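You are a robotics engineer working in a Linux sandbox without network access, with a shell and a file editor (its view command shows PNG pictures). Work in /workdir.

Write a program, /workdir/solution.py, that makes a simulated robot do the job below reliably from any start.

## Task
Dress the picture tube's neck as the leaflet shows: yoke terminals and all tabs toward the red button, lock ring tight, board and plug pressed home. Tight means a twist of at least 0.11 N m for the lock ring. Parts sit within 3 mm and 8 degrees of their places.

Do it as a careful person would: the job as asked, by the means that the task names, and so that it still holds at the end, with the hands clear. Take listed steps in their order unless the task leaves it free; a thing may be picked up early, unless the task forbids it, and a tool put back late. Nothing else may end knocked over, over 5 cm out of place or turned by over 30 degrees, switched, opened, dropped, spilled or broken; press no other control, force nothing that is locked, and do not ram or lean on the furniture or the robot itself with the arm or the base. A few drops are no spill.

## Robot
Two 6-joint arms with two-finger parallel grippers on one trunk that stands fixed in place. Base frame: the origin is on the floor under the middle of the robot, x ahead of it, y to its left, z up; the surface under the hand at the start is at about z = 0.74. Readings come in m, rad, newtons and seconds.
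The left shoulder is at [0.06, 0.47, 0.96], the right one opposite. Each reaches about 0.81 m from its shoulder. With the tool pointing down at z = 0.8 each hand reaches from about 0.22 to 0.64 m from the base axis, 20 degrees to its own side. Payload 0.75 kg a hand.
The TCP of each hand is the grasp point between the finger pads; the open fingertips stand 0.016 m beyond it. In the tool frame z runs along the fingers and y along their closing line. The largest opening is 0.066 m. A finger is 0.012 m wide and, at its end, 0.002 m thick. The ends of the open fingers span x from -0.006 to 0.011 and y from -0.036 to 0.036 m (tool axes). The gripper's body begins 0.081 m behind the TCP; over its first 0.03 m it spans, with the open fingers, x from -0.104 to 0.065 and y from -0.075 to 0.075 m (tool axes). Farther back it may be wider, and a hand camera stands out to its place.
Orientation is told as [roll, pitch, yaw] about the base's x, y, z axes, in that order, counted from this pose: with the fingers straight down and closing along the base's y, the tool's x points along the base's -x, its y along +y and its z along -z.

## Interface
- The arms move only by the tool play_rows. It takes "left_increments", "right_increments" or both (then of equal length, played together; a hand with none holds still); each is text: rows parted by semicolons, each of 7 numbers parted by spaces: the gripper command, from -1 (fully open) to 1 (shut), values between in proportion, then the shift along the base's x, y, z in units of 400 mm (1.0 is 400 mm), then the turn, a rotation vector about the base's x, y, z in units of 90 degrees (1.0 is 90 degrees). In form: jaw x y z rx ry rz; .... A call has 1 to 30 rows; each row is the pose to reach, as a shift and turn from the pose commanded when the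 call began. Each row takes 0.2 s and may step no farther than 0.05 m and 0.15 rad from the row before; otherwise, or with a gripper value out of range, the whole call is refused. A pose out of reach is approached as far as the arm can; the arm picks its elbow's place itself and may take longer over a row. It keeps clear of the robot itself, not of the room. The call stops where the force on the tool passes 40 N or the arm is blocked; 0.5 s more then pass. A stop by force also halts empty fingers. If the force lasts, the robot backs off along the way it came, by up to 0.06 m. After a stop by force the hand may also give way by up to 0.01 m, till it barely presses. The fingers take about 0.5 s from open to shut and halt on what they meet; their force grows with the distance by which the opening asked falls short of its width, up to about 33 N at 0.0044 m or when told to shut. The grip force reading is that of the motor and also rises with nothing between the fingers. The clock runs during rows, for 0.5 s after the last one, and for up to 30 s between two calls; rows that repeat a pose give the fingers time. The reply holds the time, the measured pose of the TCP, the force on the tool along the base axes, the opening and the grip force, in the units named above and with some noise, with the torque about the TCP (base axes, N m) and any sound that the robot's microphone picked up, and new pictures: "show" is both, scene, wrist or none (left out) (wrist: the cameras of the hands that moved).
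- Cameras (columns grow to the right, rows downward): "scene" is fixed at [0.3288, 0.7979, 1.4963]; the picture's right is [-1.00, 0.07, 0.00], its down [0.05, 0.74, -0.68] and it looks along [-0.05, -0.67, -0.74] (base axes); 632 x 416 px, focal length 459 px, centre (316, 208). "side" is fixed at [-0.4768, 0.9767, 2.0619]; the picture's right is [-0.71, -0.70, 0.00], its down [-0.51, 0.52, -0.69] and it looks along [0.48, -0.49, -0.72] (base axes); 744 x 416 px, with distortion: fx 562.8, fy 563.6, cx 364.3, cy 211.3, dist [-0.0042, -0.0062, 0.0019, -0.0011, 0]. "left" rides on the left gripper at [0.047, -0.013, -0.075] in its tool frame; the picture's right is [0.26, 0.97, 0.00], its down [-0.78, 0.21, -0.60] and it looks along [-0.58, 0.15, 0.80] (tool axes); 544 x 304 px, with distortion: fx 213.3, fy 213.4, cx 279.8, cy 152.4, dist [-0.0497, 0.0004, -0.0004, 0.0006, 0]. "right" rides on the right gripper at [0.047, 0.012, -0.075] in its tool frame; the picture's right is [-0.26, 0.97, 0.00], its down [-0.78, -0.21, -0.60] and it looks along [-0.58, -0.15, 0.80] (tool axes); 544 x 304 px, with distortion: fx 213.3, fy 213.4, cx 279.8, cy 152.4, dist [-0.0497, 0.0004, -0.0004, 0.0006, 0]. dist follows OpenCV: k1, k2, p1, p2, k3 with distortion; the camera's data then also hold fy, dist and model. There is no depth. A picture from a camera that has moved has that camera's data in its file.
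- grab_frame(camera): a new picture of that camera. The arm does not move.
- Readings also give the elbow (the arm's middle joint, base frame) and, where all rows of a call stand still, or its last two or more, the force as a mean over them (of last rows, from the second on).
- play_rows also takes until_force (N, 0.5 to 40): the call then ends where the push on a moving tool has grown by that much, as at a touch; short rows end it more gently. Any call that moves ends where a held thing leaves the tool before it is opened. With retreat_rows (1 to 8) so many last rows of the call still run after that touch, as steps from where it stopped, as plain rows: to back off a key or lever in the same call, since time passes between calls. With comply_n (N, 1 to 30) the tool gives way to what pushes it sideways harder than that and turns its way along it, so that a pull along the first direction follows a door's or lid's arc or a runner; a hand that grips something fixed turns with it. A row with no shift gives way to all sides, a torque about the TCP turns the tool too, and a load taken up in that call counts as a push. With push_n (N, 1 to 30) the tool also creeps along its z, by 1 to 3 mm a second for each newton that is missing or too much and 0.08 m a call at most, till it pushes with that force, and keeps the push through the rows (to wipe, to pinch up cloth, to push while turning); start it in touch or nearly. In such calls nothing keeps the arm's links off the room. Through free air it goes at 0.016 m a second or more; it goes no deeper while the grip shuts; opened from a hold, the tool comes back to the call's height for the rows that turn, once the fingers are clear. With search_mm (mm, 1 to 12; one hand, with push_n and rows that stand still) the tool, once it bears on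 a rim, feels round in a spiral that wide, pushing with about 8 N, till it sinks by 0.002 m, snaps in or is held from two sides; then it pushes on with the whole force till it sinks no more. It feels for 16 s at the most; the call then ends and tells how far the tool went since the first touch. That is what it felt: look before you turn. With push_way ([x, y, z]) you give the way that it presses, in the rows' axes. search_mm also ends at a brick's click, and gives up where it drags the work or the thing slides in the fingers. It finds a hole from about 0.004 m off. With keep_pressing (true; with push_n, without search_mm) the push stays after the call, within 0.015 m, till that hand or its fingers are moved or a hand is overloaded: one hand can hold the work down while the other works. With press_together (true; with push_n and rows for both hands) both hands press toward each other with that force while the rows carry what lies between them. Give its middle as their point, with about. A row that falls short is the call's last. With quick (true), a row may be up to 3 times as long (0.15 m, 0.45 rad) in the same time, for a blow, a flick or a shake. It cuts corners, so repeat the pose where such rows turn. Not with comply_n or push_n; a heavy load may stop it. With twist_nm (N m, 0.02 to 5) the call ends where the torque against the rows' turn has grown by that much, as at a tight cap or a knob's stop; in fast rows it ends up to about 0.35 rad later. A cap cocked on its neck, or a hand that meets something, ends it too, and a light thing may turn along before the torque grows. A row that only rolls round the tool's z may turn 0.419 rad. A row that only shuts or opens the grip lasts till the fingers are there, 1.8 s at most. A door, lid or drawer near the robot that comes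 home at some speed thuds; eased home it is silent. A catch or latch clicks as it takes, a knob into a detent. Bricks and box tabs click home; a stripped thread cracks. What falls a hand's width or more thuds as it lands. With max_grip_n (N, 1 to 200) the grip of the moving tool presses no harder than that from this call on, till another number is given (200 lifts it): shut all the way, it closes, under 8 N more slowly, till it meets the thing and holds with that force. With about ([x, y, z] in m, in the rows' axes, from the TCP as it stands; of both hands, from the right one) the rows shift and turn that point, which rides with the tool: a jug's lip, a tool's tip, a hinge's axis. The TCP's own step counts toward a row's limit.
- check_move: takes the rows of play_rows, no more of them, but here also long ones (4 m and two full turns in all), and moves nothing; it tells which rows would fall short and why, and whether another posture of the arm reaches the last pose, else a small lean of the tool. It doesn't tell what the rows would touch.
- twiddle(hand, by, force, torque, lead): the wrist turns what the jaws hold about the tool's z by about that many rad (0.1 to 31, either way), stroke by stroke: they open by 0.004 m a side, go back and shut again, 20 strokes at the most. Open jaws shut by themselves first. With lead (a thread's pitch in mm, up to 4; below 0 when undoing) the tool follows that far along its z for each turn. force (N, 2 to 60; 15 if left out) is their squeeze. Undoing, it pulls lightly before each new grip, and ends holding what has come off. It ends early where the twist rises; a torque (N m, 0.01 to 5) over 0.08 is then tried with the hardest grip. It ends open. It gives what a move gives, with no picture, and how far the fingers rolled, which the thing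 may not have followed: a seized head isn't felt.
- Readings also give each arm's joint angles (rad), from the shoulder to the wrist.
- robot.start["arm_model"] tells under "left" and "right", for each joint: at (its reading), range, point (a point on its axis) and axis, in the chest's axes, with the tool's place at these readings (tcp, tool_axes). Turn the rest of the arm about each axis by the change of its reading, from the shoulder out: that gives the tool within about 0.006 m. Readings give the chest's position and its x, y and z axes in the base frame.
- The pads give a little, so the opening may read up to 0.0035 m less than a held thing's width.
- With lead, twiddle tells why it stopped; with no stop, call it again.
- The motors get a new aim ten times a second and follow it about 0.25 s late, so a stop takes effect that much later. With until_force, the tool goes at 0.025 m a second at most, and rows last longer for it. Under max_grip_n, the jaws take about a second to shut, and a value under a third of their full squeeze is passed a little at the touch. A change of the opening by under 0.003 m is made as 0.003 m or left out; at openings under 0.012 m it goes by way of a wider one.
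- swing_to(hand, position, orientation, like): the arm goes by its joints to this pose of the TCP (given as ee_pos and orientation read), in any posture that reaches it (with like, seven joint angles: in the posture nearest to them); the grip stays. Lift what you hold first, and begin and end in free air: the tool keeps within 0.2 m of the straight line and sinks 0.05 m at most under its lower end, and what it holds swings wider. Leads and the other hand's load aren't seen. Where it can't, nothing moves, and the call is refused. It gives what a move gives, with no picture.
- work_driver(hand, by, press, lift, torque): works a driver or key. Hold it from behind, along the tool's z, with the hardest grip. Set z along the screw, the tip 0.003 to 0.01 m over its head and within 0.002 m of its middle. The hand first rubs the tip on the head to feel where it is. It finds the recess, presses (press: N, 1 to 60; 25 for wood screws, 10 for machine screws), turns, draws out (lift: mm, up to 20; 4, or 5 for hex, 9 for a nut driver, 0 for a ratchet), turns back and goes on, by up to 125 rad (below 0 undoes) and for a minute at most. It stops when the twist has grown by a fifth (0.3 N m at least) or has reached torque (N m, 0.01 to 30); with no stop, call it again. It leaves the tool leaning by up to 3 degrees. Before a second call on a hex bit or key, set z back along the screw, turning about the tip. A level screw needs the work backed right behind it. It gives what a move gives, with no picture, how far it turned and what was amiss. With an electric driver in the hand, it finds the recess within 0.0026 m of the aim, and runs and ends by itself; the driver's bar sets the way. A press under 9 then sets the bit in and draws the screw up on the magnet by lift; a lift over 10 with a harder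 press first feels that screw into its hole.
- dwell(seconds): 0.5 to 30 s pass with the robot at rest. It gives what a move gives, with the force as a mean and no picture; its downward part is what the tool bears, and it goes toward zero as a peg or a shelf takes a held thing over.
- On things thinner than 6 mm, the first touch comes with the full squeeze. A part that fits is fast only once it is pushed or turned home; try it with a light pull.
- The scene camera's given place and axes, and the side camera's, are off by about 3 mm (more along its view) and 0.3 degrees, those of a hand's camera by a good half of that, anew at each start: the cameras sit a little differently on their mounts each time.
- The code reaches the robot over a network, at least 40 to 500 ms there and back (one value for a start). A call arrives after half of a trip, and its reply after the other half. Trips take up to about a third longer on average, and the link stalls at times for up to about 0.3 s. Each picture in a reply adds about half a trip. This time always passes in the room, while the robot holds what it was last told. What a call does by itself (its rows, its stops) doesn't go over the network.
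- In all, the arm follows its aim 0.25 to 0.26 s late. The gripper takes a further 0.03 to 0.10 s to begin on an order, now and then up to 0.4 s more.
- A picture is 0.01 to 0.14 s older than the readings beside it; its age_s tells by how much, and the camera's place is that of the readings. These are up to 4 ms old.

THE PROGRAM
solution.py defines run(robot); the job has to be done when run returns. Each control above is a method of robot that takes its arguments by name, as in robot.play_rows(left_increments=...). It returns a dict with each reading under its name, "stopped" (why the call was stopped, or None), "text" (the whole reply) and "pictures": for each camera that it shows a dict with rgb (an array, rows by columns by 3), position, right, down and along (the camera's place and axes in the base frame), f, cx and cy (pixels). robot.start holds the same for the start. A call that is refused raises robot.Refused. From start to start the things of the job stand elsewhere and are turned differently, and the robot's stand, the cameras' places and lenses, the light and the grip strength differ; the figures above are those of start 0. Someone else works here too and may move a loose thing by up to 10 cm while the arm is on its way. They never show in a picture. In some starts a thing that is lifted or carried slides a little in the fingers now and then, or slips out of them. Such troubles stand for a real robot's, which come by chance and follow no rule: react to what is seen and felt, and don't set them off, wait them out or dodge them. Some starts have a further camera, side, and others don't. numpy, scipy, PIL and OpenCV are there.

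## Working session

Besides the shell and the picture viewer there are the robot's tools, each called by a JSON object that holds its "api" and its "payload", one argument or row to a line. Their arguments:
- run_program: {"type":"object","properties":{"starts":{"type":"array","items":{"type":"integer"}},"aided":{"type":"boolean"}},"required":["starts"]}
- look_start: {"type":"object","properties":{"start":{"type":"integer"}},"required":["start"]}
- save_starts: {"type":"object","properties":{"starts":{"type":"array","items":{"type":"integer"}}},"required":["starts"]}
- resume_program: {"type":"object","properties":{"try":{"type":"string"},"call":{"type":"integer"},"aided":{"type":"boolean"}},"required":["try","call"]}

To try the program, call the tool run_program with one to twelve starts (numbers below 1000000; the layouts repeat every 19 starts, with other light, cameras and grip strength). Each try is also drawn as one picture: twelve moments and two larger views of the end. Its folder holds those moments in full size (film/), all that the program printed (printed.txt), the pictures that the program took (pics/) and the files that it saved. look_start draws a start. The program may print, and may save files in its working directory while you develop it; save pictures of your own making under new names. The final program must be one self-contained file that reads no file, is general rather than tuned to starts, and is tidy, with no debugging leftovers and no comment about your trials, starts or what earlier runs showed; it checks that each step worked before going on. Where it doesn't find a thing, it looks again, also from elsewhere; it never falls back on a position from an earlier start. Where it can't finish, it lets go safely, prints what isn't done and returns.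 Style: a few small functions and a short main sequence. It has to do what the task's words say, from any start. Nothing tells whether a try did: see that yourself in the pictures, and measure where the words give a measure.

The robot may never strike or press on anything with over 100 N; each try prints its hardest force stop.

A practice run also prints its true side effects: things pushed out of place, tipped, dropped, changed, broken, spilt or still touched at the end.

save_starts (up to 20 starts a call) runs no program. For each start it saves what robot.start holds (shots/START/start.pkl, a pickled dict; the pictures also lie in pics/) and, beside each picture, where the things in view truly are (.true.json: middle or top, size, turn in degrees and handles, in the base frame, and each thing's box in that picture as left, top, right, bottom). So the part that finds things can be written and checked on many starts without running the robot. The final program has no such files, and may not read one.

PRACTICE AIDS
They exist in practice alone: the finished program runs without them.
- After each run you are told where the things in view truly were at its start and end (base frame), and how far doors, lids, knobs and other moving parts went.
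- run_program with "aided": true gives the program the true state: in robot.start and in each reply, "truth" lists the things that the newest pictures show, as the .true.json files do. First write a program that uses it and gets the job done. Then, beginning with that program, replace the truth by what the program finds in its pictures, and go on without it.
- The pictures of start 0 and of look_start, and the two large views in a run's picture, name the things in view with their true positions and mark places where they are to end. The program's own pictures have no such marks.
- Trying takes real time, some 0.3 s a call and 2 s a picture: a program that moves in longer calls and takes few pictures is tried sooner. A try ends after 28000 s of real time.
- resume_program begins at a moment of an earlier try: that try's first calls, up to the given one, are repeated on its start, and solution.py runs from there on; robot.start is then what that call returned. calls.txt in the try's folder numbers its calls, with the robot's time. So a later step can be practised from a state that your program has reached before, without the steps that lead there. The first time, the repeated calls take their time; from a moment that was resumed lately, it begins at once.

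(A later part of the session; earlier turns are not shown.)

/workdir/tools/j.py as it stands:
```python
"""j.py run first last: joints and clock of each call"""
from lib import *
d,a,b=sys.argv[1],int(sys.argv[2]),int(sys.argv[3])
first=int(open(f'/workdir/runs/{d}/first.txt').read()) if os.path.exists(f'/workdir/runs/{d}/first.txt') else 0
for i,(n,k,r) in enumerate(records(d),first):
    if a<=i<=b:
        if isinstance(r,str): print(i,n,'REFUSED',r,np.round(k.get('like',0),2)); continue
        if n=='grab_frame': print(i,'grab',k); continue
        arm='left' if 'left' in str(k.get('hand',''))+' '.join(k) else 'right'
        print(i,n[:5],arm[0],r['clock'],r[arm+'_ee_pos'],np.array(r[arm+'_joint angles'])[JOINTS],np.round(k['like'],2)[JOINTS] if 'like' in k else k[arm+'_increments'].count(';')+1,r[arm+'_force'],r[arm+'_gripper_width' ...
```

```bash
cd /workdir && grep -n "" runs/048_start105/log.txt | sed -n '8,30p' | cut -c1-200; echo ...; awk '/checkpoint.*lock ring/,0' runs/048_start105/log.txt | cut -c1-220
```

```text
8:   found board 0.54 [ 454.5  -185.56  748.  ] -4.817286234234321e-16
9:   turned plug 0.58 100.00000000002494
10:   examined plug [ 242.68 -366.05  752.46] slant 105 [np.float64(0.79), np.float64(0.9), np.float64(0.78)]
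11:survey cpu 61 [] [376.62  -3.22 748.09]
12:== checkpoint 65 cushion cpu 61
13:   direct 4.565206781209595 ferry 1.511719296524071 4 71.6833797
14:cushion left cost 1.51 lean 8 True [ 0.9   0.53  1.88  0.1   0.85 -2.38] cpu 72 96.0
15:   mark [ 0.16  0.07 -1.04  0.07  0.42  0.  ] True 0.66
16:   mark [ 0.29  0.01  0.04 -0.02 -0.03  0.  ] True 0.67
17:   width 0.0473 0.055 0.9 [-0.33  0.37 -0.24  0.02  0.14  0.07]
18:   cushion [0.72] [ 0.  -1.2  0.  -0.   0.  -0. ]
19:   examined cushion [456.56 316.67 750.33] slant 1 [np.float64(0.84), np.float64(0.91), np.float64(0.8)]
20:cushion left cost 0.51 lean 40 True [ 0.13  0.85  1.44  0.5   1.38 -2.49] cpu 84 224.9
21:   mark [-0.95 -0.47  2.85 -0.43  0.47 -0.  ] True 0.7
22:Setback: the cushion is not where it was.
23:   lost cushion 0.11714029700414774
24:   found cushion 0.5 [450.42 279.79 756.  ] -1.2407420064057805e-15
25:   examined cushion [448.19 275.76 748.7 ] slant 0 [np.float64(0.82), np.float64(0.96), np.float64(0.89)]
26:cushion left cost 0.59 lean 40 True [ 0.21  0.55  2.1   1.42  0.6  -2.34] cpu 102 292.4
27:   mark [ 0.06  0.01  0.61  0.33 -0.16  0.  ] True 0.71
28:   mark [-0.09 -0.02  0.09  0.03 -0.03 -0.  ] True 0.67
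29:   width 0.0474 0.055 1.2 [-1.31  0.34 -0.4   0.07 -0.41 -0.  ]
30:   cushion [0.69] [-0.    1.41 -0.    0.   -0.    0.  ]
...
== checkpoint 507 lock ring cpu 152
lock ring right cost 0.42 lean 0 False [ 1.15  0.71  1.51  0.01  0.91 -1.94] cpu 154 941.0
   mark [-0.02  0.04  0.02  0.21  0.11 -0.  ] True 0.88
   mark [-0.    0.    0.02  0.04 -0.01 -0.  ] True 0.86
   width 0.0406 0.041 33.3 [-0.35  0.59 -0.61 -0.15 -0.12  0.09]
   grip [0.97] 1 0.97 [ 0.42  0.43 -1.03 -0.14  0.93  0.11] 0.0406
REFUSED swing_to it found no way there; nothing moved
   grip [0.84 0.84] 2 0.84 [ 0. -0.  0. -0.  0. -0.] 0.0406
   miss [ 0.55  1.52 -0.97  0.36 -0.13 -0.01] shift [ 0.1  -0.01  0.66]
   grip [0.85 0.85] 2 0.85 [ 0. -0.  0. -0.  0. -0.] 0.0406
   miss [ 0.86  0.9   1.11  0.22 -0.17 -0.  ] shift [0.19 0.12 0.59]
   miss [0.22 0.4  0.89 0.01 0.06 0.11] shift [ 0.26  0.29 -0.07]
   entered [  0.8    0.58 -14.04   0.71   0.34   0.23] share 0.99 tipped 0.5 [-2.6, -4.7, -3.5]
   down [ 0.06  0.74  0.17 -0.    0.    0.07] -2.5 [-3.4, -4.4, -3.1]
   seated [-0.74  0.31 -0.55] tilt 2.9 spin 0.0 [0.79 0.88]
   stroke 166 True rolled 166 [1.1, 3.6, 13.9] [-0.01, -0.01, 0.13] 0.0396 tip 897.9
   tabs 0 1.0 2.0 0.2 0.73
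   stroke 166 True rolled 166 [1.4, 2.0, 13.2] [-0.08, -0.03, 0.09] 0.0408 tip 897.0
   tabs 0 0.98 1.0 -0.6 0.8
   stroke 166 True rolled 165 [5.1, 7.7, 15.5] [-0.07, -0.1, 0.14] 0.0396 tip 896.3
   tabs 0 0.99 3.0 0.2 0.8
   stroke 166 True rolled 166 [0.5, 0.1, 9.9] [0.27, -0.25, 0.1] 0.0408 tip 893.1
   tabs 0 1.0 3.0 0.3 0.79
   stroke 166 True rolled 166 [0.2, -1.8, 12.1] [0.1, -0.09, 0.15] 0.0396 tip 899.2
   tabs 0 0.92 6.0 5.6 0.82
   stroke 166 True rolled 166 [4.8, 6.1, 13.4] [0.08, -0.04, 0.12] 0.0408 tip 894.9
   tabs 0 1.0 69.0 72.7 0.72
  [644] STOP play_rows stopped in row 18 (right hand): the torque grew by the amount asked; the commanded pose is now the measured one
   stroke 166 False rolled 109 [7.4, 11.6, 6.2] [-0.17, 0.22, -0.22] 0.0396 tip 897.5
   tabs 0 0.98 -2.0 -0.9 0.61
   stroke 16 True rolled 15 [-1.8, -2.9, 13.4] [-0.06, -0.04, 0.31] 0.0396 tip 897.3
   tabs 0 0.97 -7.0 -8.1 0.53
   stroke 71 True rolled 70 [6.1, 6.7, 14.2] [-0.04, 0.07, 0.33] 0.0398 tip 893.9
   tabs 0 0.93 -52.0 -57.2 0.69
   stroke 14 True rolled 13 [-1.1, -1.9, 13.0] [-0.2, 0.02, 0.43] 0.0396 tip 892.0
   tabs 0 0.96 0.0 -1.5 0.6
   stroke 13 True rolled 12 [5.6, 8.5, 16.1] [-0.15, 0.04, 0.08] 0.04 tip 896.0
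   tabs 0 0.96 -4.0 -4.8 0.62
   stroke -7 True rolled -6 [-5.7, -9.1, -0.5] [-0.01, -0.31, -0.16] 0.0402 tip 898.2
   tabs 0 1.0 9.0 6.8 0.73
   stroke 15 True rolled 14 [6.3, 8.5, 15.4] [-0.13, 0.09, 0.38] 0.0398 tip 895.7
   tabs 0 0.96 0.0 -4.2 0.89
   stroke 10 True rolled 10 [-4.7, -7.3, 10.2] [0.05, -0.14, 0.21] 0.0398 tip 895.8
   tabs 0 0.94 3.0 0.5 0.64
   stroke 11 True rolled 10 [0.5, 0.6, 13.4] [-0.02, -0.11, 0.18] 0.0398 tip 895.2
   tabs 0 0.95 2.0 -0.3 0.72
   stroke 11 True rolled 10 [5.5, 7.4, 16.7] [-0.13, 0.02, 0.33] 0.0406 tip 897.4
   tabs 0 0.93 -4.0 -7.9 0.93
   tight 0.0 [-0.65 -1.06  0.12 -8.42  0.15  7.95 -0.36] [17, 2, 1, 0, 0, 0, 1, 0, 0, 1, 0, 0]
== checkpoint 774 board cpu 164
   pads [np.float64(-0.42), np.float64(1.32)]
   examined board [ 455.77 -184.27  747.64] slant 1 [np.float64(0.71), np.float64(0.76), np.float64(0.75)]
board right cost 0.00 lean 8 True [ 0.59  0.66  1.56  0.16  0.82 -1.01] cpu 178 1435.7
   mark [ 0.03 -0.09  0.13 -0.09 -0.23  0.09] True 0.7
   mark [ 0.14  0.    0.32  0.17 -0.72  0.11] True 0.69
   width 0.0114 0.012 32.8 [ 0.37 -0.42  0.8   0.09  0.13  0.11]
   grip [0.67 0.73] 2 0.67 [ 0.66  0.12  0.16 -0.64 -3.4  -0.07] 0.0114
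   grip [0.73 0.76] 2 0.76 [ 0.  0.  0.  0.  0. -0.] 0.0114
   miss [-0.97 -0.83 -0.63 -0.24  0.02 -0.17] shift [-0.04 -0.72  0.65]
   miss [ 0.72  0.3  -1.11  0.17 -0.19 -0.02] shift [ 0.04 -0.53  0.07]
   entered [-0.01 -0.49 -7.12  0.49 -0.06  0.04] share 0.81 tipped 0.8 [7.7, 10.1, 2.8]
   down [-0.08 -0.08  1.76 -0.3  -0.14  0.05] -16.6 [-7.0, -8.2, -4.1]
   press 8 [-5.9, -7.7, 6.8] [ 0.08  0.11 -1.37] False
  [818] text: heard: snap
   press 12 [-4.6, -8.0, 9.4] [-0.05 -0.02 -3.22] True
== checkpoint 824 plug cpu 180
   direct 3.0759774446259183 ferry 3.9823501554064724 48 195.052474535
plug right cost 3.08 lean 68 True [-0.14  0.48  2.46  0.88  0.84 -0.16] cpu 195 1512.8
   mark [-0.02  0.26  0.03 -0.09  0.28  0.11] False 0.92
   mark [-0.05  0.45  0.07 -0.15  0.72  0.33] False 0.89
Setback: the right arm does not get to its place.
   examined plug [ 242.96 -366.23  752.04] slant 105 [np.float64(0.8), np.float64(0.93), np.float64(0.77)]
   direct 3.33820871209496 ferry 4.302664634181437 48 230.702864666
plug right cost 3.34 lean 68 True [-0.14  0.47  2.47  0.9   0.82 -0.16] cpu 231 1564.3
   mark [ 0.13 -0.13 -0.04  0.02 -0.35 -0.49] False 0.83
   mark [ 0.13 -0.18 -0.01  0.13 -0.3  -0.17] False 0.85
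Setback: the right arm does not get to its place.
   examined plug [ 242.81 -366.41  752.47] slant 105 [np.float64(0.78), np.float64(0.92), np.float64(0.76)]
   direct 3.037594418262822 ferry 4.275181944522741 48 259.308356374
plug right cost 3.04 lean 68 True [-0.12  0.47  2.46  0.86  0.82 -0.1 ] cpu 259 1630.8
   mark [ 0.11 -0.04  0.03 -0.13 -0.53  0.14] False 0.86
   mark [ 0.21 -0.1   0.05 -0.15 -1.38  0.44] False 0.86
Setback: the right arm does not get to its place.
   examined plug [ 243.07 -366.22  752.29] slant 105 [np.float64(0.84), np.float64(0.88), np.float64(0.79)]
   direct 2.8891407537211506 ferry 4.463647823061821 48 287.282842297
plug right cost 2.89 lean 68 True [-0.12  0.46  2.47  0.86  0.83 -0.09] cpu 287 1693.7
   mark [ 0.08 -0.18 -0.01 -0.09  0.18 -0.35] False 0.81
   mark [ 0.12 -0.24 -0.02 -0.21 -0.12 -0.04] False 0.79
   width 0.0187 0.02 32.6 [-0.7   0.04 -0.42 -0.29 -0.11  0.23]
   grip [0.71] 1 0.71 [-0.2   0.27  1.33 -0.29  0.63 -0.01] 0.0187
   grip [0.66 0.15 0.75] 3 0.75 [  1.25  -0.62   3.01   0.02 -10.6   -1.06] 0.0187
   miss [  0.22  -0.38  -1.94  -0.94 -10.37   0.26] shift [-0. -0. -0.]
   grip [0.76 0.59] 2 0.76 [-0.91 -0.38  1.43 -0.19  1.25 -0.11] 0.0187
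   miss [-0.48  0.91  0.35  0.52  1.37  0.26] shift [0.14 0.21 0.09]
   miss [-0.29 -0.44 -0.15  0.3   0.05 -0.25] shift [-0. -0. -0.]
   entered [-0.21  0.37 -0.39  0.82  2.8  -0.22] share 0.71 tipped 3.5 [0.1, -3.2, 1.6]
   grip [0.75 0.57] 2 0.75 [-0.96 -0.27  2.09 -1.04 -2.05 -0.44] 0.0187
   miss [ 0.31 -0.1   0.8   0.04 -0.08 -0.07] shift [0.16 0.1  0.02]
   entered [ 1.71  1.1  -0.33  1.18  2.1  -0.17] share 0.65 tipped 2.3 [0.8, 2.3, -0.2]
   grip [0.65 0.59 0.63 0.59 0.   0.39] 12 0.59 [-0. -0. -0.  0.  0.  0.] 0.0187
   miss [-0.85 -0.29 -0.09  0.03  0.06  0.02] shift [ 0.15  0.05 -0.02]
   miss [-0.71 -0.24 -0.11  0.04  0.06  0.02] shift [-0. -0. -0.]
   entered [ 4.01 -0.17 -1.86  0.72 -0.43 -0.45] share 0.6 tipped 0.7 [1.6, 2.7, 0.1]
   press 8 [1.4, 5.3, 10.1] [-0.3   0.19 -0.28] False
   press 12 [0.0, -4.0, 10.3] [-0.26 -0.1  -1.04] False
   press 16 [-0.7, -0.7, 14.7] [ 0.04  0.   -1.65] False
   press 20 [-1.3, -5.1, 15.2] [-0.21  0.22 -1.7 ] False
   press 24 [-1.4, -5.0, 16.7] [-0.21  0.22 -1.7 ] False
   press 28 [0.2, 2.1, 20.5] [-0.2   0.24 -2.77] False
   seated [ 0.13 -0.03  2.02] tilt 0.6 spin -4.6 [0.7]
   seated [ 0.77 -0.22  1.91] tilt 1.3 spin -4.0 [0.7  0.91]
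Setback: the right arm cannot go straight on from here.
Setback: the right arm cannot go straight on from here.
Setback: the right arm cannot go straight on from here.
Setback: the right arm cannot go straight on from here.
Setback: the right arm cannot go straight on from here.
Setback: the right arm cannot go straight on from here.
Setback: the right arm cannot go straight on from here.
Stopped: the plug could not be fitted. Not done: plug.
end cpu 296 clock 780 calls 993 wall 1619
```

```bash
cd /workdir && for s in 101 107 100; do echo "=== $s"; awk '/checkpoint.*lock ring/,/checkpoint.*board/' runs/048_start$s/log.txt | grep -E "stroke|tabs|tight|Setb|STOP|seated|checkp|REFUSED" | cut -c1-150 | head -75; done
```

```text
=== 101
== checkpoint 473 lock ring cpu 152
   seated [-0.28  0.45  1.49] tilt 1.0 spin 0.0 [0.62 0.68]
   stroke 166 True rolled 166 [4.5, 5.7, 15.4] [-0.29, 0.14, 0.14] 0.0399 tip 896.0
   tabs 0 0.95 1.0 -0.0 0.7
   stroke 166 True rolled 165 [4.6, 5.2, 17.3] [-0.05, 0.01, 0.12] 0.0407 tip 897.0
   tabs 0 0.86 0.0 -0.9 0.64
   stroke 166 True rolled 166 [-4.3, -7.0, 11.0] [0.19, -0.15, 0.12] 0.0399 tip 895.4
   tabs 0 0.96 4.0 0.7 0.91
   stroke 166 True rolled 166 [1.5, 1.1, 13.3] [0.17, 0.03, 0.12] 0.0407 tip 895.4
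   tabs 0 0.94 1.0 -1.3 0.75
   stroke 166 True rolled 165 [-2.2, -3.1, 11.6] [-0.05, 0.0, 0.1] 0.0399 tip 895.0
   tabs 0 0.98 3.0 0.3 0.77
   stroke 166 True rolled 166 [3.4, 7.2, 16.6] [-0.18, 0.08, 0.15] 0.0407 tip 897.8
   tabs 0 0.96 2.0 0.2 0.8
  [630] STOP play_rows stopped in row 19 (right hand): the torque grew by the amount asked; the commanded pose is now the measured one
   stroke 166 False rolled 119 [-5.6, -9.6, 0.1] [0.15, -0.08, -0.1] 0.0395 tip 897.0
   tabs 0 0.97 4.0 0.7 0.69
   stroke 16 True rolled 15 [-3.4, -6.8, 11.1] [0.11, 0.06, 0.27] 0.0399 tip 892.9
   tabs 0 0.94 1.0 -2.3 0.71
  [661] STOP play_rows stopped in row 4 (right hand): the torque grew by the amount asked; the commanded pose is now the measured one
   stroke 166 False rolled 3 [-1.2, -2.9, -0.9] [0.0, 0.01, -0.13] 0.0395 tip 897.5
   tabs 0 0.96 4.0 1.1 0.8
   stroke 16 True rolled 15 [-2.6, -4.4, 9.0] [0.07, -0.06, 0.29] 0.0395 tip 898.0
   tabs 0 1.0 8.0 5.9 0.89
  [688] STOP play_rows stopped in row 4 (right hand): the torque grew by the amount asked; the commanded pose is now the measured one
   stroke 166 False rolled 2 [-4.4, -6.2, -0.1] [0.11, -0.02, -0.1] 0.0395 tip 897.5
   tabs 0 1.0 3.0 -0.9 0.87
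   stroke 16 True rolled 15 [3.8, 4.2, 13.4] [-0.14, 0.0, 0.33] 0.0399 tip 891.5
   tabs 0 1.0 0.0 -2.9 0.93
  [710] STOP play_rows stopped in row 4 (right hand): the torque grew by the amount asked; the commanded pose is now the measured one
   stroke 166 False rolled 12 [0.0, -0.5, -0.3] [0.01, 0.05, -0.15] 0.0395 tip 897.9
   tabs 0 1.0 -4.0 -9.5 0.86
   stroke -23 True rolled -23 [-4.9, -8.6, 2.6] [0.16, -0.18, -0.2] 0.0403 tip 897.2
   tabs 0 1.0 25.0 22.2 0.78
   stroke 14 True rolled 13 [-2.3, -6.2, 12.1] [0.21, 0.08, 0.37] 0.0395 tip 895.7
   tabs 0 1.0 -4.0 -7.5 0.82
   stroke -8 True rolled -8 [5.3, 7.7, 9.0] [-0.17, 0.14, -0.24] 0.0395 tip 898.1
   tabs 0 1.0 10.0 9.1 0.86
   stroke 16 True rolled 15 [-2.6, -4.9, 10.2] [0.17, 0.04, 0.39] 0.0399 tip 896.1
   tabs 0 0.98 -7.0 -9.9 0.84
   stroke -9 True rolled -8 [-2.3, -3.6, 0.9] [0.12, -0.07, -0.17] 0.0395 tip 897.2
   tabs 0 1.0 11.0 9.4 0.89
   stroke 15 True rolled 14 [5.0, 5.1, 16.4] [-0.19, 0.06, 0.33] 0.0395 tip 895.5
   tabs 0 0.99 -7.0 -9.6 0.78
   stroke -9 True rolled -9 [5.1, 8.1, 7.3] [0.03, 0.06, -0.24] 0.0395 tip 898.1
   tabs 0 1.0 12.0 10.1 0.83
   stroke 16 True rolled 15 [-1.2, -5.0, 12.0] [0.13, 0.08, 0.34] 0.0395 tip 894.9
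   tabs 0 0.99 -7.0 -11.1 0.81
   stroke -10 True rolled -10 [-3.9, -6.0, 3.4] [-0.02, -0.08, -0.29] 0.0395 tip 898.1
   tabs 0 1.0 12.0 10.3 0.95
   stroke 15 True rolled 14 [2.7, 2.2, 12.4] [-0.11, 0.08, 0.29] 0.0395 tip 897.0
   tabs 0 0.99 -7.0 -10.1 0.8
   stroke -10 True rolled -10 [5.7, 11.1, 7.0] [-0.23, -0.05, -0.21] 0.0395 tip 896.5
   tabs 0 1.0 13.0 11.3 0.89
   stroke 16 True rolled 15 [3.9, 4.8, 14.6] [-0.09, 0.07, 0.33] 0.0395 tip 895.8
   tabs 0 0.98 -6.0 -11.4 0.78
Setback: the tabs do not come to the red button.
  [901] STOP play_rows stopped in row 4 (right hand): the torque grew by the amount asked; the commanded pose is now the measured one
   stroke 166 False rolled 3 [-3.1, -3.3, -0.6] [-0.05, 0.07, -0.14] 0.0395 tip 896.9
   tabs 0 1.0 2.0 -1.2 0.9
   stroke 16 True rolled 15 [-3.1, -4.5, 9.0] [0.01, -0.12, 0.31] 0.0399 tip 892.5
   tabs 0 1.0 2.0 -0.9 0.87
  [922] STOP play_rows stopped in row 4 (right hand): the torque grew by the amount asked; the commanded pose is now the measured one
   stroke 166 False rolled 4 [-5.8, -9.3, 0.7] [0.16, -0.11, -0.12] 0.0395 tip 895.4
   tabs 0 1.0 4.0 -0.3 0.83
   stroke 16 True rolled 15 [-2.7, -5.0, 11.1] [0.05, 0.02, 0.25] 0.0395 tip 893.4
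   tabs 0 1.0 4.0 0.6 0.98
  [950] STOP play_rows stopped in row 4 (right hand): the torque grew by the amount asked; the commanded pose is now the measured one
   stroke 166 False rolled 4 [-2.9, -4.8, -0.6] [-0.07, 0.08, -0.09] 0.0395 tip 897.3
   tabs 0 1.0 4.0 -0.7 0.88
   stroke 16 True rolled 15 [-4.5, -7.6, 9.2] [0.0, -0.1, 0.34] 0.0399 tip 892.8
   tabs 0 1.0 5.0 1.1 0.83
  [982] STOP play_rows stopped in row 4 (right hand): the torque grew by the amount asked; the commanded pose is now the measured one
   stroke 166 False rolled 10 [-2.6, -4.6, -0.7] [0.14, -0.03, -0.14] 0.0395 tip 896.8
   tabs 0 0.98 52.0 50.6 0.59
=== 107
== checkpoint 463 lock ring cpu 135
   seated [ 0.23 -0.65  0.78] tilt 1.0 spin 0.0 [0.68 0.69]
   stroke 166 True rolled 166 [-2.4, -2.8, 11.2] [0.14, -0.18, 0.12] 0.0398 tip 897.9
   tabs 0 1.0 -1.0 1.6 0.95
   stroke 166 True rolled 165 [0.9, 0.9, 15.1] [0.12, -0.03, 0.1] 0.0408 tip 897.9
   tabs 0 1.0 -3.0 -2.3 0.56
   stroke 166 True rolled 166 [4.1, 3.7, 14.3] [-0.01, -0.02, 0.12] 0.0398 tip 896.9
   tabs 0 1.0 -1.0 1.7 0.74
   stroke 166 True rolled 166 [2.5, 1.8, 13.2] [0.04, -0.11, 0.15] 0.0408 tip 896.9
   tabs 0 1.0 -3.0 -2.1 0.74
   stroke 166 True rolled 166 [4.3, 3.8, 14.0] [0.11, 0.02, 0.14] 0.0394 tip 897.6
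Setback: the tabs are not to be seen.
   stroke 166 True rolled 165 [2.1, 0.7, 14.0] [0.02, -0.18, 0.16] 0.0408 tip 897.6
   tabs 0 1.0 -1.0 1.2 0.81
  [598] STOP play_rows stopped in row 16 (right hand): the torque grew by the amount asked; the commanded pose is now the measured one
   stroke 166 False rolled 97 [1.8, 2.3, 1.7] [-0.07, -0.05, -0.2] 0.0394 tip 896.9
   tabs 0 0.99 -2.0 1.1 0.59
   stroke 16 True rolled 15 [0.5, -0.2, 13.9] [0.11, -0.16, 0.37] 0.0401 tip 896.3
   tabs 0 0.97 -12.0 -10.3 0.57
   stroke -22 True rolled -21 [-3.3, -3.0, 1.7] [0.21, -0.05, -0.17] 0.0405 tip 899.3
Setback: the tabs are not to be seen.
  [656] STOP play_rows stopped in row 4 (right hand): the torque grew by the amount asked; the commanded pose is now the measured one
   stroke 166 False rolled 14 [1.5, 2.6, 0.3] [-0.04, 0.02, -0.19] 0.0394 tip 894.9
Setback: the tabs are not to be seen.
  [688] STOP play_rows stopped in row 4 (right hand): the torque grew by the amount asked; the commanded pose is now the measured one
   stroke 166 False rolled 4 [2.0, 3.6, 0.4] [-0.08, 0.06, -0.16] 0.0401 tip 895.6
   tabs 0 1.0 12.0 16.7 0.57
   stroke 16 True rolled 15 [-1.9, -2.4, 14.2] [0.02, -0.21, 0.36] 0.0401 tip 896.6
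   tabs 0 0.96 -20.0 -16.0 0.86
   stroke -15 True rolled -15 [-1.2, -1.3, 3.9] [0.16, -0.05, -0.2] 0.0398 tip 897.9
   tabs 0 1.0 8.0 11.2 0.56
   stroke 11 True rolled 10 [2.4, 4.4, 14.6] [-0.05, 0.07, 0.34] 0.0398 tip 897.6
   tabs 0 0.96 -13.0 -11.7 0.72
   stroke -16 True rolled -15 [2.2, 2.2, 6.9] [-0.16, 0.06, -0.18] 0.0398 tip 896.6
Setback: the tabs are not to be seen.
  [758] STOP play_rows stopped in row 4 (right hand): the torque grew by the amount asked; the commanded pose is now the measured one
   stroke 166 False rolled 4 [1.4, 3.9, -0.3] [-0.08, 0.08, -0.13] 0.0398 tip 894.0
   tabs 0 1.0 13.0 17.8 0.58
   stroke 16 True rolled 15 [2.0, 1.6, 13.4] [-0.01, -0.01, 0.33] 0.0401 tip 897.1
   tabs 0 0.96 -18.0 -17.0 0.78
   stroke -15 True rolled -14 [3.9, 5.7, 7.2] [-0.12, 0.07, -0.16] 0.0398 tip 896.4
   tabs 0 1.0 8.0 14.5 0.87
   stroke 15 True rolled 14 [1.7, 0.0, 13.7] [0.04, -0.16, 0.37] 0.0398 tip 897.5
   tabs 0 0.95 -19.0 -17.5 0.71
   stroke -18 True rolled -17 [-3.3, -2.8, 2.1] [-0.01, -0.19, -0.18] 0.0398 tip 896.1
Setback: the tabs are not to be seen.
  [824] STOP play_rows stopped in row 5 (right hand): the torque grew by the amount asked; the commanded pose is now the measured one
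   stroke 166 False rolled 22 [2.1, 2.4, 0.3] [-0.04, 0.01, -0.17] 0.0398 tip 894.5
   tabs 0 1.0 3.0 5.2 0.51
   stroke 16 True rolled 15 [2.5, 1.2, 13.6] [-0.03, -0.07, 0.32] 0.0398 tip 895.1
   tabs 0 0.95 -11.0 -9.6 0.71
   stroke -21 True rolled -20 [-1.5, -0.3, 3.3] [0.04, 0.05, -0.23] 0.0398 tip 897.0
   tabs 0 1.0 16.0 21.2 0.51
   stroke 16 True rolled 15 [-2.8, -2.6, 13.7] [0.17, -0.15, 0.37] 0.0398 tip 896.5
   tabs 0 0.94 -19.0 -16.7 0.76
   stroke -16 True rolled -15 [-1.9, -1.7, 5.0] [-0.09, -0.15, -0.2] 0.0398 tip 896.2
REFUSED play_rows row 1 steps farther than a row can; nothing moved
Setback: a move of the right arm was refused: row 1 steps farther than a row can; nothing moved.
  [904] STOP play_rows stopped in row 5 (right hand): the torque grew by the amount asked; the commanded pose is now the measured one
   stroke 166 False rolled 19 [3.0, 4.2, -0.1] [-0.05, 0.06, -0.18] 0.0398 tip 893.9
   tabs 0 1.0 5.0 8.4 0.67
   stroke 16 True rolled 15 [-2.4, -3.9, 11.5] [0.12, -0.19, 0.32] 0.0394 tip 895.0
   tabs 0 0.94 -13.0 -11.2 0.67
   stroke -19 True rolled -18 [-0.5, 0.5, 2.1] [0.01, -0.07, -0.12] 0.0398 tip 897.4
   tabs 0 1.0 14.0 18.0 0.56
   stroke 14 True rolled 13 [1.1, -0.1, 14.0] [-0.14, -0.01, 0.36] 0.0398 tip 896.7
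   tabs 0 0.95 -17.0 -14.9 0.62
   stroke -16 True rolled -15 [-0.9, -1.9, 4.1] [0.08, -0.02, -0.18] 0.0398 tip 897.4
   tabs 0 1.0 10.0 15.7 0.73
   stroke 15 True rolled 14 [3.3, 3.2, 15.9] [-0.11, 0.03, 0.36] 0.0398 tip 896.0
Setback: the tabs are not to be seen.
  [992] STOP play_rows stopped in row 4 (right hand): the torque grew by the amount asked; the commanded pose is now the measured one
   stroke 166 False rolled 3 [-0.1, 0.2, 0.8] [0.12, -0.02, -0.14] 0.0398 tip 896.2
   tabs 0 0.9 -20.0 -19.7 0.64
   stroke -23 True rolled -23 [-1.5, -0.1, 4.8] [0.0, -0.17, -0.24] 0.0398 tip 896.5
=== 100
== checkpoint 423 lock ring cpu 123
   seated [-0.5  -0.05 -0.17] tilt 1.1 spin 0.0 [0.53]
   stroke 166 True rolled 166 [-5.7, 9.4, 8.2] [-0.13, -0.34, 0.11] 0.0399 tip 893.6
   tabs 0 1.0 -2.0 0.5 0.67
   stroke 166 True rolled 165 [2.2, -4.2, 13.7] [0.01, -0.04, 0.11] 0.0408 tip 895.3
   tabs 0 0.98 2.0 -0.5 0.81
   stroke 166 True rolled 166 [5.3, -7.4, 16.6] [0.25, 0.21, 0.06] 0.0399 tip 895.1
   tabs 0 0.96 6.0 3.3 0.94
   stroke 166 True rolled 166 [-4.8, 5.9, 12.3] [-0.13, -0.07, 0.12] 0.0408 tip 894.9
   tabs 0 1.0 1.0 -1.6 0.77
   stroke 166 True rolled 166 [-6.7, 6.2, 10.2] [-0.23, -0.15, 0.12] 0.0399 tip 894.3
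   tabs 0 1.0 3.0 1.3 0.81
   stroke 166 True rolled 166 [4.5, -7.2, 14.8] [0.08, 0.07, 0.11] 0.0408 tip 895.5
   tabs 0 1.0 -1.0 -2.2 0.6
  [564] STOP play_rows stopped in row 18 (left hand): the torque grew by the amount asked; the commanded pose is now the measured one
   stroke 166 False rolled 111 [-7.5, 11.3, 0.9] [-0.15, -0.15, -0.07] 0.0398 tip 895.0
   tabs 0 1.0 1.0 -0.7 0.73
   stroke 16 True rolled 15 [2.2, -2.7, 14.2] [0.08, 0.11, 0.28] 0.0398 tip 893.4
   tabs 0 1.0 -4.0 -5.3 0.61
  [589] STOP play_rows stopped in row 3 (left hand): the torque grew by the amount asked; the commanded pose is now the measured one
   stroke 166 False rolled 2 [-4.6, 5.9, 0.1] [-0.11, -0.09, -0.09] 0.0398 tip 894.8
   tabs 2.1 0.71 -3.0 -0.9 0.67
   stroke 16 True rolled 15 [2.9, -5.7, 18.1] [0.1, 0.11, 0.35] 0.0399 tip 895.5
   tabs 0 1.0 45.0 40.6 0.86
  [620] STOP play_rows stopped in row 3 (left hand): the torque grew by the amount asked; the commanded pose is now the measured one
   stroke 166 False rolled 2 [-0.5, 1.2, 1.3] [0.12, 0.05, -0.14] 0.0399 tip 896.6
   tabs 0 0.96 0.0 -2.2 0.82
   stroke 16 True rolled 15 [-5.6, 8.3, 8.4] [-0.13, -0.05, 0.31] 0.0398 tip 892.1
   tabs 0 0.97 -1.0 -3.7 0.68
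  [646] STOP play_rows stopped in row 4 (left hand): the torque grew by the amount asked; the commanded pose is now the measured one
   stroke 166 False rolled 4 [-4.7, 7.8, 0.6] [-0.05, -0.06, -0.11] 0.0398 tip 895.4
   tabs 0 0.96 0.0 -2.2 0.65
   stroke 16 True rolled 15 [5.5, -9.1, 15.9] [0.1, 0.08, 0.28] 0.0409 tip 893.4
   tabs 0 0.98 -6.0 -7.4 0.89
   stroke 21 True rolled 20 [-5.1, 4.1, 11.1] [-0.09, -0.12, 0.36] 0.0398 tip 894.7
   tabs 0 0.97 -17.0 -17.6 0.8
   stroke -11 True rolled -11 [-2.3, 2.5, 4.1] [-0.08, -0.1, -0.22] 0.0398 tip 897.6
   tabs 0 0.88 11.0 9.5 0.79
   stroke 13 True rolled 12 [3.2, -6.3, 17.1] [0.13, 0.15, 0.31] 0.0398 tip 894.5
   tabs 0 0.98 -7.0 -8.5 0.83
   stroke -10 True rolled -10 [-2.0, 1.9, 2.4] [-0.04, -0.1, -0.27] 0.0398 tip 896.3
   tabs 0 0.89 10.0 9.1 0.64
   stroke 14 True rolled 13 [1.7, -3.2, 13.5] [0.12, 0.07, 0.33] 0.0398 tip 895.6
   tabs 0 0.96 -8.0 -8.7 0.78
   stroke -10 True rolled -10 [5.8, -7.4, 5.0] [0.14, 0.04, -0.13] 0.0398 tip 897.6
   tabs 0 0.97 10.0 11.1 0.63
   stroke 16 True rolled 15 [3.8, -7.3, 15.3] [0.17, 0.12, 0.32] 0.0398 tip 894.7
   tabs 0 0.97 -12.0 -13.5 0.83
   tight -1.1102230246251565e-13 [-2.19 -2.49 -0.58 -2.98 -0.12 -0.15 -0.19] [17, 2, 1, 1, 0, 0, 1, 0, 0, 2, 1, 0]
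== checkpoint 757 board cpu 136
```

```bash
cd /workdir && for s in 100 101; do echo "=== $s"; awk '/checkpoint.*board/,0' runs/048_start$s/log.txt | cut -c1-170 | grep -v "^   mark"; done; cd tools; python3 j.py 048_start105 968 993
```

```text
=== 100
== checkpoint 757 board cpu 136
   pads [np.float64(1.44), np.float64(-0.5)]
   examined board [ 434.56 -174.51  747.33] slant 1 [np.float64(0.73), np.float64(0.8), np.float64(0.77)]
board right cost 0.06 lean 8 True [ 0.7   0.72  1.43 -0.14  1.09  2.13] cpu 148 1384.6
   width 0.0114 0.012 26.8 [-0.37  0.91 -0.24 -0.26 -0.08 -0.28]
   grip [0.72] 1 0.72 [-0.07 -0.6   0.62 -0.38  0.95  1.29] 0.0114
   grip [0.8  0.71] 2 0.71 [ 0.  0. -0.  0. -0. -0.] 0.0114
   miss [-0.35 -0.36 -2.1  -0.1  -0.13 -0.09] shift [ 0.31 -0.28  0.55]
   grip [0.78 0.69] 2 0.69 [ 0.  0. -0.  0. -0. -0.] 0.0114
   miss [ 1.27 -0.28  0.7   0.05 -0.09  0.1 ] shift [ 0.21 -0.3   0.22]
   miss [ 0.15 -0.39 -0.09  0.03  0.18 -0.01] shift [ 0.35 -0.14  0.2 ]
   entered [ 0.26 -0.43 -8.97 -1.82 -0.26  1.33] share 0.79 tipped 2.2 [0.4, 0.8, -0.9]
   down [-0.27 -0.45  1.27 -0.03  0.1   0.14] -17.2 [-0.2, -0.1, 0.7]
   press 8 [-3.6, -4.8, 8.4] [-0.09 -0.45 -1.35] False
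   press 12 [0.3, 1.1, 13.3] [ 0.05 -0.27 -1.36] False
   press 16 [-2.8, -5.1, 13.0] [ 0.05 -0.27 -1.36] False
  [802] text: heard: snap
   press 20 [3.7, 4.0, 18.8] [ 0.05 -0.27 -1.93] True
== checkpoint 808 plug cpu 151
plug right cost 0.14 lean 60 False [ 0.55  0.54  2.06 -0.47  0.99  2.68] cpu 151 1457.2
Setback: the right arm does not get to its place.
   examined plug [ 341.59 -390.81  745.92] slant 90 [np.float64(0.81), np.float64(0.88), np.float64(0.94)]
plug right cost 0.18 lean 60 False [ 0.55  0.54  2.06 -0.47  1.    2.67] cpu 164 1497.0
Setback: the right arm does not get to its place.
   examined plug [ 341.42 -390.72  745.93] slant 89 [np.float64(0.86), np.float64(0.89), np.float64(0.94)]
plug right cost 0.46 lean 60 False [ 0.54  0.54  2.06 -0.45  0.99  2.66] cpu 180 1543.3
Setback: the right arm does not get to its place.
   examined plug [ 341.62 -390.84  746.09] slant 90 [np.float64(0.85), np.float64(0.97), np.float64(0.95)]
plug right cost 0.53 lean 68 False [ 0.5   0.47  2.13 -0.42  0.86  2.6 ] cpu 195 1598.0
   width 0.0189 0.02 26.6 [-0.5   0.82 -0.98 -0.19  0.05 -0.01]
   grip [0.94] 1 0.94 [-0.31  0.37  0.38  0.03 -0.26  0.43] 0.0189
   grip [0.68 0.65 0.62 0.75] 4 0.65 [ 0. -0.  0. -0.  0. -0.] 0.0189
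   miss [ 0.35  1.07 -1.73 -0.01 -0.38 -0.04] shift [0.02 0.25 0.11]
   grip [1.   0.86] 2 1.0 [-0.16 -0.   -0.54  0.06  1.62  0.37] 0.0189
   miss [-0.52 -0.37  0.94 -0.41  1.73  0.01] shift [0.09 0.34 0.03]
   miss [ 0.15  0.26  0.57  0.21 -0.12  0.09] shift [ 0.09  0.48 -0.12]
   entered [ 0.4  -1.6  -0.15 -0.11 -1.09 -0.18] share 0.55 tipped 1.6 [-1.4, -3.5, 2.4]
   grip [0.96 1.  ] 2 1.0 [-0. -0.  0. -0.  0. -0.] 0.0189
   miss [ 0.26  0.68 -0.38 -0.14 -0.2  -0.15] shift [ 0.07  0.57 -0.07]
   entered [ 0.37 -1.52 -0.14  0.12 -1.17  0.02] share 0.55 tipped 1.6 [-2.5, -5.2, 2.4]
   grip [1. 1.] 2 1.0 [-0. -0.  0. -0.  0. -0.] 0.0189
   miss [-0.44  1.52 -0.33  0.04  0.08 -0.25] shift [ 0.11  0.43 -0.1 ]
   miss [-0.03 -0.46  0.48 -0.36 -0.1  -0.12] shift [0.01 0.29 0.13]
   entered [ 1.15 -0.66 -0.68 -0.38  0.06 -0.08] share 0.46 tipped 0.4 [0.7, 0.8, 1.7]
   grip [0.89 0.96] 2 0.96 [-0. -0.  0. -0.  0. -0.] 0.0189
   miss [ 0.59  0.77 -0.38 -0.27 -0.18 -0.23] shift [0.02 0.62 0.04]
   miss [ 0.06 -0.65 -0.85  0.02  0.07  0.19] shift [0.09 0.42 0.05]
   entered [-2.85 -0.87  0.22  0.22  0.77  0.23] share 0.75 tipped 0.4 [0.1, 0.8, 1.6]
   grip [0.93 1.  ] 2 1.0 [-0. -0.  0. -0.  0. -0.] 0.0189
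   examined plug [ 362.12 -158.65  753.68] slant 88 [np.float64(0.94), np.float64(0.91), np.float64(0.97)]
Setback: the plug does not go on.
   examined plug [ 362.24 -158.54  753.47] slant 89 [np.float64(0.91), np.float64(0.89), np.float64(0.92)]
plug right cost 0.26 lean 60 False [ 0.99  0.52  2.05 -1.03  0.49  1.89] cpu 230 1801.6
   width 0.0189 0.02 26.7 [-1.44  0.85 -1.33 -0.17 -0.24  0.06]
   grip [0.92] 1 0.92 [-0.24 -0.    0.13  0.    2.44  0.06] 0.0189
   grip [0.46 0.92] 2 0.92 [-0.  0. -0. -0. -0. -0.] 0.0189
   miss [-0.04 -0.38  0.08  0.12  0.23 -0.28] shift [ 0.42  0.4  -0.31]
   miss [-1.12 -0.03 -0.74  0.01  0.07  0.22] shift [ 0.27  0.35 -0.06]
   miss [ 0.12  0.13  0.89  0.24 -0.11  0.01] shift [ 0.33  0.51 -0.18]
   entered [ 0.24  1.69 -0.26  0.08  4.23  0.34] share 0.52 tipped 4.8 [-0.1, 1.5, 1.6]
   grip [0.76 0.72] 2 0.72 [-0.  0. -0. -0. -0. -0.] 0.0189
   miss [-0.27 -0.46  0.38 -0.04  0.08  0.12] shift [ 0.31  0.62 -0.18]
   entered [ 0.07  0.67 -0.93  0.05  4.42 -0.03] share 0.79 tipped 4.8 [-0.6, -2.6, 1.6]
   grip [0.79 0.73] 2 0.73 [-0.  0. -0. -0. -0. -0.] 0.0189
   miss [-0.66 -0.14  0.45 -0.12 -0.02  0.02] shift [0.3  0.15 0.23]
   entered [-0.07  1.18 -0.43  0.23  4.56 -0.07] share 0.59 tipped 5.0 [0.0, -0.9, 1.1]
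   grip [0.84 0.79] 2 0.79 [-0.  0. -0. -0. -0. -0.] 0.0189
   miss [-0.35 -1.76 -1.01 -0.04  0.26 -0.21] shift [ 0.44  0.59 -0.28]
   miss [ 0.57 -0.69 -0.49 -0.06 -0.04 -0.33] shift [0.24 0.54 0.18]
   entered [ 0.7   0.18 -1.29 -0.23  7.44  0.11] share 0.9 tipped 7.6 [-1.5, -4.1, 1.9]
   grip [0.7  0.92] 2 0.92 [-0.  0. -0. -0. -0. -0.] 0.0189
   examined plug [ 346.69 -158.27  753.45] slant 87 [np.float64(0.92), np.float64(0.92), np.float64(0.81)]
Setback: the plug does not go on.
   examined plug [ 346.63 -158.34  753.58] slant 87 [np.float64(0.95), np.float64(0.89), np.float64(0.87)]
plug right cost 0.09 lean 53 False [ 0.64  0.91  1.26  0.34  1.52 -2.6 ] cpu 272 2012.8
Setback: the right arm does not get to its place.
   examined plug [ 346.67 -158.32  753.46] slant 87 [np.float64(0.9), np.float64(0.93), np.float64(0.82)]
plug right cost 0.49 lean 68 True [0.69 0.75 1.48 0.23 1.21 0.59] cpu 294 2076.9
   width 0.0189 0.02 26.7 [ 0.7  -0.31 -0.5   0.16  0.25 -0.03]
   grip [0.77] 1 0.77 [-0.17 -0.11  0.98 -0.13 -0.26 -0.5 ] 0.0189
   grip [0.61 0.4  0.8 ] 3 0.8 [ -0.67  -0.71   1.99  -0.12 -13.35  -0.5 ] 0.0189
   miss [  0.6   -0.9   -0.81  -0.29 -12.84  -0.14] shift [-0. -0. -0.]
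   grip [0.69 0.59 0.58 0.69 0.   0.46] 11 0.88 [-2.11 -0.85  4.26  0.15 -2.92  0.  ] 0.0189
   miss [ 5.03 -1.34  0.38  0.21 -2.8  -0.31] shift [-0.19 -0.21 -0.13]
   grip [0.92 0.9 ] 2 0.9 [-0.  0.  0.  0. -0. -0.] 0.0189
   miss [-1.08 -0.62 -1.   -0.18  0.19 -0.03] shift [-0.28 -0.13 -0.22]
   miss [ 0.77  0.47  0.86 -0.03  0.03  0.21] shift [-0.31 -0.31 -0.23]
   entered [-0.08 -0.6  -6.42  0.63 -0.72 -0.64] share 0.96 tipped 1.4 [-1.2, -0.8, -1.2]
   press 8 [0.1, 1.2, 9.3] [ 0.33 -0.27 -1.  ] False
   press 12 [-2.4, -4.5, 9.1] [ 0.56 -0.25 -0.72] False
   press 16 [-3.6, -6.1, 11.8] [ 0.1  -0.39 -1.2 ] False
   press 20 [-0.7, 0.8, 15.4] [-0.19  0.28 -0.9 ] False
   press 24 [-2.4, -3.6, 16.7] [-0.06 -0.1  -1.28] False
   press 28 [-2.5, -4.7, 17.5] [-0.06 -0.1  -1.28] False
  [1129] text: heard: thud
   seated [ 0.  0. -0.] tilt 0.4 spin -0.0 []
   seated [ 0.  0. -0.] tilt 0.4 spin -0.0 []
   seated [ 0.  0. -0.] tilt 0.4 spin -0.0 []
   seated [ 0.  0. -0.] tilt 0.4 spin 0.1 []
   seated [ 0.  0. -0.] tilt 0.4 spin 0.1 []
   seated [ 0.17 -0.02  0.05] tilt 1.2 spin -0.5 [0.55]
Setback: the left arm cannot go straight on from here.
Setback: the left arm cannot go straight on from here.
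Setback: the left arm cannot go straight on from here.
Setback: the left arm cannot go straight on from here.
Stopped: the plug could not be fitted. Not done: plug.
end cpu 305 clock 2198 calls 1167 wall 2006
=== 101
== checkpoint 1142 board cpu 168
   pads [np.float64(-0.46), np.float64(1.39)]
   examined board [ 452.13 -211.11  749.03] slant 1 [np.float64(0.7), np.float64(0.79), np.float64(0.77)]
board right cost 0.04 lean 8 True [ 0.54  0.68  1.52  0.14  0.96 -1.81] cpu 188 2136.5
   width 0.019 0.02 28.1 [ 0.28 -0.05 -0.44 -0.02  0.01  0.19]
   grip [0.72] 1 0.72 [-0.34  0.24  0.45  0.04 -0.65 -0.33] 0.019
   grip [0.76 0.27] 2 0.76 [ 1.   -0.26  2.56 -0.63 -2.09  0.9 ] 0.019
   miss [ 2.23 -0.53 -0.19 -0.54  1.72 -0.81] shift [-0.12  0.08  0.1 ]
   grip [0.78 0.73] 2 0.73 [ 0. -0.  0.  0.  0. -0.] 0.019
   miss [-0.68  0.07  1.32 -0.18 -0.05  0.14] shift [0.09 0.21 0.21]
   miss [-2.29  0.06  1.14 -0.24  0.24 -0.06] shift [-0.05  0.24  0.06]
   miss [-0.94 -0.51  0.33 -0.08  0.3   0.14] shift [ 0.08  0.24 -0.  ]
   entered [ 0.89 -0.58 -3.92 -0.02 -0.11 -0.03] share 0.82 tipped 0.2 [-7.6, -12.3, -4.3]
   grip [0.71 0.71] 2 0.71 [ 0. -0.  0.  0.  0. -0.] 0.019
   miss [ 0.28  0.25 -0.86  0.11  0.07  0.33] shift [-0.17  0.02 -0.14]
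   entered [ 1.02 -0.37 -4.83 -0.04  0.13 -0.45] share 0.82 tipped 0.4 [-4.3, -6.4, -1.1]
   down [ 1.7  -1.21  1.79 -0.18  0.03  0.1 ] -18.3 [3.5, 7.6, 6.6]
   press 8 [2.9, 5.2, 15.8] [ 0.46 -0.03  0.2 ] False
  [1205] text: heard: snap
   press 12 [-5.1, -6.5, 14.7] [-0.02 -0.03 -1.5 ] True
== checkpoint 1211 plug cpu 192
plug right cost 0.18 lean 60 False [ 0.6   0.64  1.79 -0.53  1.04  2.52] cpu 193 2257.3
   width 0.019 0.02 28.1 [-0.3   2.12 -1.32 -0.45  0.19  0.23]
   grip [1.] 1 1.0 [-1.31  0.   -0.63 -0.02  0.4   0.31] 0.019
REFUSED swing_to it found no way there; nothing moved
   grip [0.9 0. ] 2 0.9 [ 1.39 -0.1   1.5   0.01 -4.06  0.18] 0.019
   miss [-1.39 -0.46 -1.1  -0.18 -4.34  0.  ] shift [ 0.44  0.28 -0.48]
   grip [0.93 0.88] 2 0.88 [-0.  0. -0. -0. -0. -0.] 0.019
   miss [-0.73 -1.79  1.2  -0.    0.24  0.38] shift [-0.18  0.01  0.07]
   miss [-0.2   1.02  0.29 -0.05 -0.11 -0.24] shift [-0.25  0.16  0.1 ]
   miss [ 0.6   0.97  0.17  0.04 -0.09 -0.31] shift [-0.04  0.2  -0.05]
   entered [ 1.4  -1.15 -1.42 -0.09  1.31  0.17] share 0.78 tipped 0.9 [-1.5, -3.6, 1.0]
   grip [0.93 0.88] 2 0.88 [-0.  0. -0. -0. -0. -0.] 0.019
   miss [-1.1   0.9  -0.17  0.17 -0.08 -0.01] shift [ 0.01  0.21 -0.07]
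   miss [ 0.56 -0.75 -1.19  0.17  0.02  0.3 ] shift [ 0.11  0.08 -0.05]
   entered [ 0.99 -0.98 -1.67  0.2  -0.39  0.33] share 0.86 tipped 0.9 [-1.6, -0.4, 2.7]
   grip [0.9  0.88] 2 0.88 [-0.  0. -0. -0. -0. -0.] 0.019
   miss [ 0.17  0.43 -0.08  0.09 -0.11  0.05] shift [-0.06 -0.01  0.05]
   entered [ 1.18  0.3  -1.21  0.14 -0.21  0.11] share 0.89 tipped 0.5 [0.4, -1.4, 1.2]
   grip [0.93 0.88] 2 0.88 [-0.  0. -0. -0. -0. -0.] 0.019
   miss [-0.21  0.7  -0.87 -0.03 -0.08 -0.07] shift [ 0.02  0.17 -0.04]
   entered [-1.97 -0.48  0.31 -0.01 -1.85  0.28] share 0.84 tipped 2.4 [1.0, -0.5, 1.3]
   grip [0.93 0.9 ] 2 0.9 [-0.  0. -0. -0. -0. -0.] 0.019
   examined plug [222.53 -57.84 754.56] slant 85 [np.float64(0.83), np.float64(0.75), np.float64(0.91)]
Setback: the plug does not go on.
   examined plug [222.64 -57.67 754.19] slant 85 [np.float64(0.88), np.float64(0.72), np.float64(0.91)]
plug right cost 0.99 lean 53 False [ 0.94  0.68  1.72  0.7   0.91 -2.14] cpu 238 2492.7
   width 0.019 0.02 28.3 [-0.43 -0.29 -1.42 -0.11  0.03 -0.15]
   grip [0.48 0.43 0.48 0.22 0.27 0.23] 35 0.48 [-0.22  0.   -0.09 -0.    0.27  0.02] 0.019
   grip [0.78 0.91] 2 0.91 [-0. -0.  0.  0. -0.  0.] 0.019
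   miss [-0.61 -2.16 -0.84 -0.22  0.33 -0.17] shift [0.19 0.38 0.3 ]
   grip [0.78 0.83] 2 0.83 [-0. -0.  0.  0. -0.  0.] 0.019
   miss [-0.5   0.57 -1.44  0.07  0.36  0.1 ] shift [0.09 0.17 0.34]
   miss [ 0.69 -0.12  0.82  0.05 -0.09 -0.13] shift [0.12 0.21 0.3 ]
   entered [ 3.18 -0.95 -0.76  0.16 -0.34 -0.01] share 0.83 tipped 0.3 [0.4, 5.5, 2.0]
   grip [0.96 1.  ] 2 1.0 [-0. -0.  0.  0. -0.  0.] 0.019
   miss [-0.05 -0.56  0.06  0.07  0.07 -0.23] shift [0.12 0.3  0.23]
   entered [-0.75  0.95 -1.74  0.52  0.08 -0.13] share 0.96 tipped 0.6 [-0.2, 0.5, 0.5]
   press 8 [-2.5, -0.1, 12.8] [ 0.21  0.09 -0.45] False
   press 12 [-2.4, -7.0, 10.0] [-0.31 -0.03 -2.51] False
  [1364] text: heard: snap
   press 16 [-1.9, -3.9, 10.7] [-0.52 -0.05 -6.55] True
The neck is dressed.
end cpu 250 clock 719 calls 1374 wall 2292
968 play_ r 1845.9 [0.3687, -0.0064, 1.0007] [0.98 0.92 0.28 0.   1.93 1.04] 3 [2.1, 3.4, 1.7] 0.0  
969 swing r 1846.8 [0.3687, -0.0064, 1.0006] [0.98 0.92 0.28 0.   1.93 1.04] [0.98 0.95 0.18 0.   1.98 1.05] [2.6, 3.8, 1.9] 0.0  
970 swing r 1847.7 [0.3687, -0.0065, 1.0005] [0.98 0.92 0.28 0.   1.93 1.04] [0.98 0.95 0.18 0.   1.98 1.05] [1.8, 3.0, 1.2] 0.0  
971 grab {'camera': 'right'}
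972 play_ r 1849.5 [0.3684, -0.0069, 1.0004] [0.98 0.92 0.28 0.   1.93 1.04] 3 [2.1, 4.1, 0.7] 0.0  
973 swing r 1850.4 [0.3684, -0.0069, 1.0004] [0.98 0.92 0.28 0.   1.93 1.04] [0.98 0.95 0.18 0.   1.98 1.05] [2.0, 2.4, 0.5] 0.0  
974 swing r 1851.3 [0.3684, -0.0069, 1.0003] [0.98 0.92 0.28 0.   1.93 1.04] [0.98 0.95 0.18 0.   1.98 1.05] [2.0, 2.9, 0.4] 0.0  
975 grab {'camera': 'right'}
976 play_ r 1853.1 [0.3684, -0.007, 1.0002] [0.98 0.92 0.28 0.   1.93 1.04] 3 [1.4, 1.9, 0.8] 0.0  
977 swing r 1854.0 [0.3684, -0.007, 1.0001] [0.98 0.92 0.28 0.   1.93 1.04] [0.98 0.95 0.18 0.   1.98 1.05] [1.4, 2.0, 0.8] 0.0  
978 swing r 1855.1 [0.3684, -0.007, 1.0001] [0.98 0.92 0.28 0.   1.93 1.04] [0.98 0.95 0.18 0.   1.98 1.05] [1.4, 2.5, 1.5] 0.0  
979 grab {'camera': 'right'}
980 play_ r 1856.8 [0.3684, -0.0071, 1.0] [0.98 0.92 0.29 0.   1.93 1.04] 3 [0.9, 2.6, 0.6] 0.0  
981 swing r 1857.8 [0.3684, -0.0071, 0.9999] [0.98 0.92 0.29 0.   1.93 1.04] [0.98 0.95 0.18 0.   1.98 1.05] [0.8, 0.6, 0.5] 0.0  
982 swing r 1858.6 [0.3684, -0.0071, 0.9999] [0.98 0.92 0.29 0.   1.93 1.04] [0.98 0.95 0.18 0.   1.98 1.05] [0.8, 2.1, -0.2] 0.0  
983 grab {'camera': 'right'}
984 play_ r 1860.3 [0.3683, -0.0072, 1.0033] [0.98 0.93 0.26 0.   1.95 1.04] 3 [-3.6, -5.0, 0.4] 0.0  
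985 swing r 1861.3 [0.3683, -0.0072, 1.0034] [0.98 0.93 0.26 0.   1.95 1.04] [0.98 0.95 0.18 0.   1.98 1.05] [-2.8, -4.8, -0.2] 0.0  
986 swing r 1862.2 [0.3683, -0.0071, 1.0034] [0.98 0.93 0.26 0.   1.95 1.04] [0.98 0.95 0.18 0.   1.98 1.05] [-3.6, -5.0, 0.3] 0.0  
987 grab {'camera': 'right'}
988 play_ r 1863.9 [0.3684, -0.0071, 1.0034] [0.98 0.93 0.26 0.   1.95 1.04] 3 [-3.5, -4.5, 0.1] 0.0  
989 swing r 1864.8 [0.3684, -0.007, 1.0035] [0.98 0.93 0.26 0.   1.95 1.04] [0.98 0.95 0.18 0.   1.98 1.05] [-3.0, -4.7, 0.1] 0.0  
990 swing r 1865.7 [0.3684, -0.007, 1.0035] [0.98 0.93 0.26 0.   1.95 1.04] [0.98 0.95 0.18 0.   1.98 1.05] [-2.2, -3.5, -0.5] 0.0  
991 grab {'camera': 'right'}
992 swing r 1868.3 [0.4486, -0.2873, 1.1161] [ 0.44  0.28  1.   -0.01  1.85  0.53] [ 0.44  0.25  1.   -0.01  1.85  0.52] [10.6, 5.7, 5.6] 0.0  
993 swing r 1870.1 [0.2957, -0.4943, 1.108] [-0.1  -0.39  1.8  -0.01  1.74  0.  ] [-0.1  -0.4   1.8  -0.01  1.73 -0.  ] [4.9, 0.7, 4.5] 0.0  
```

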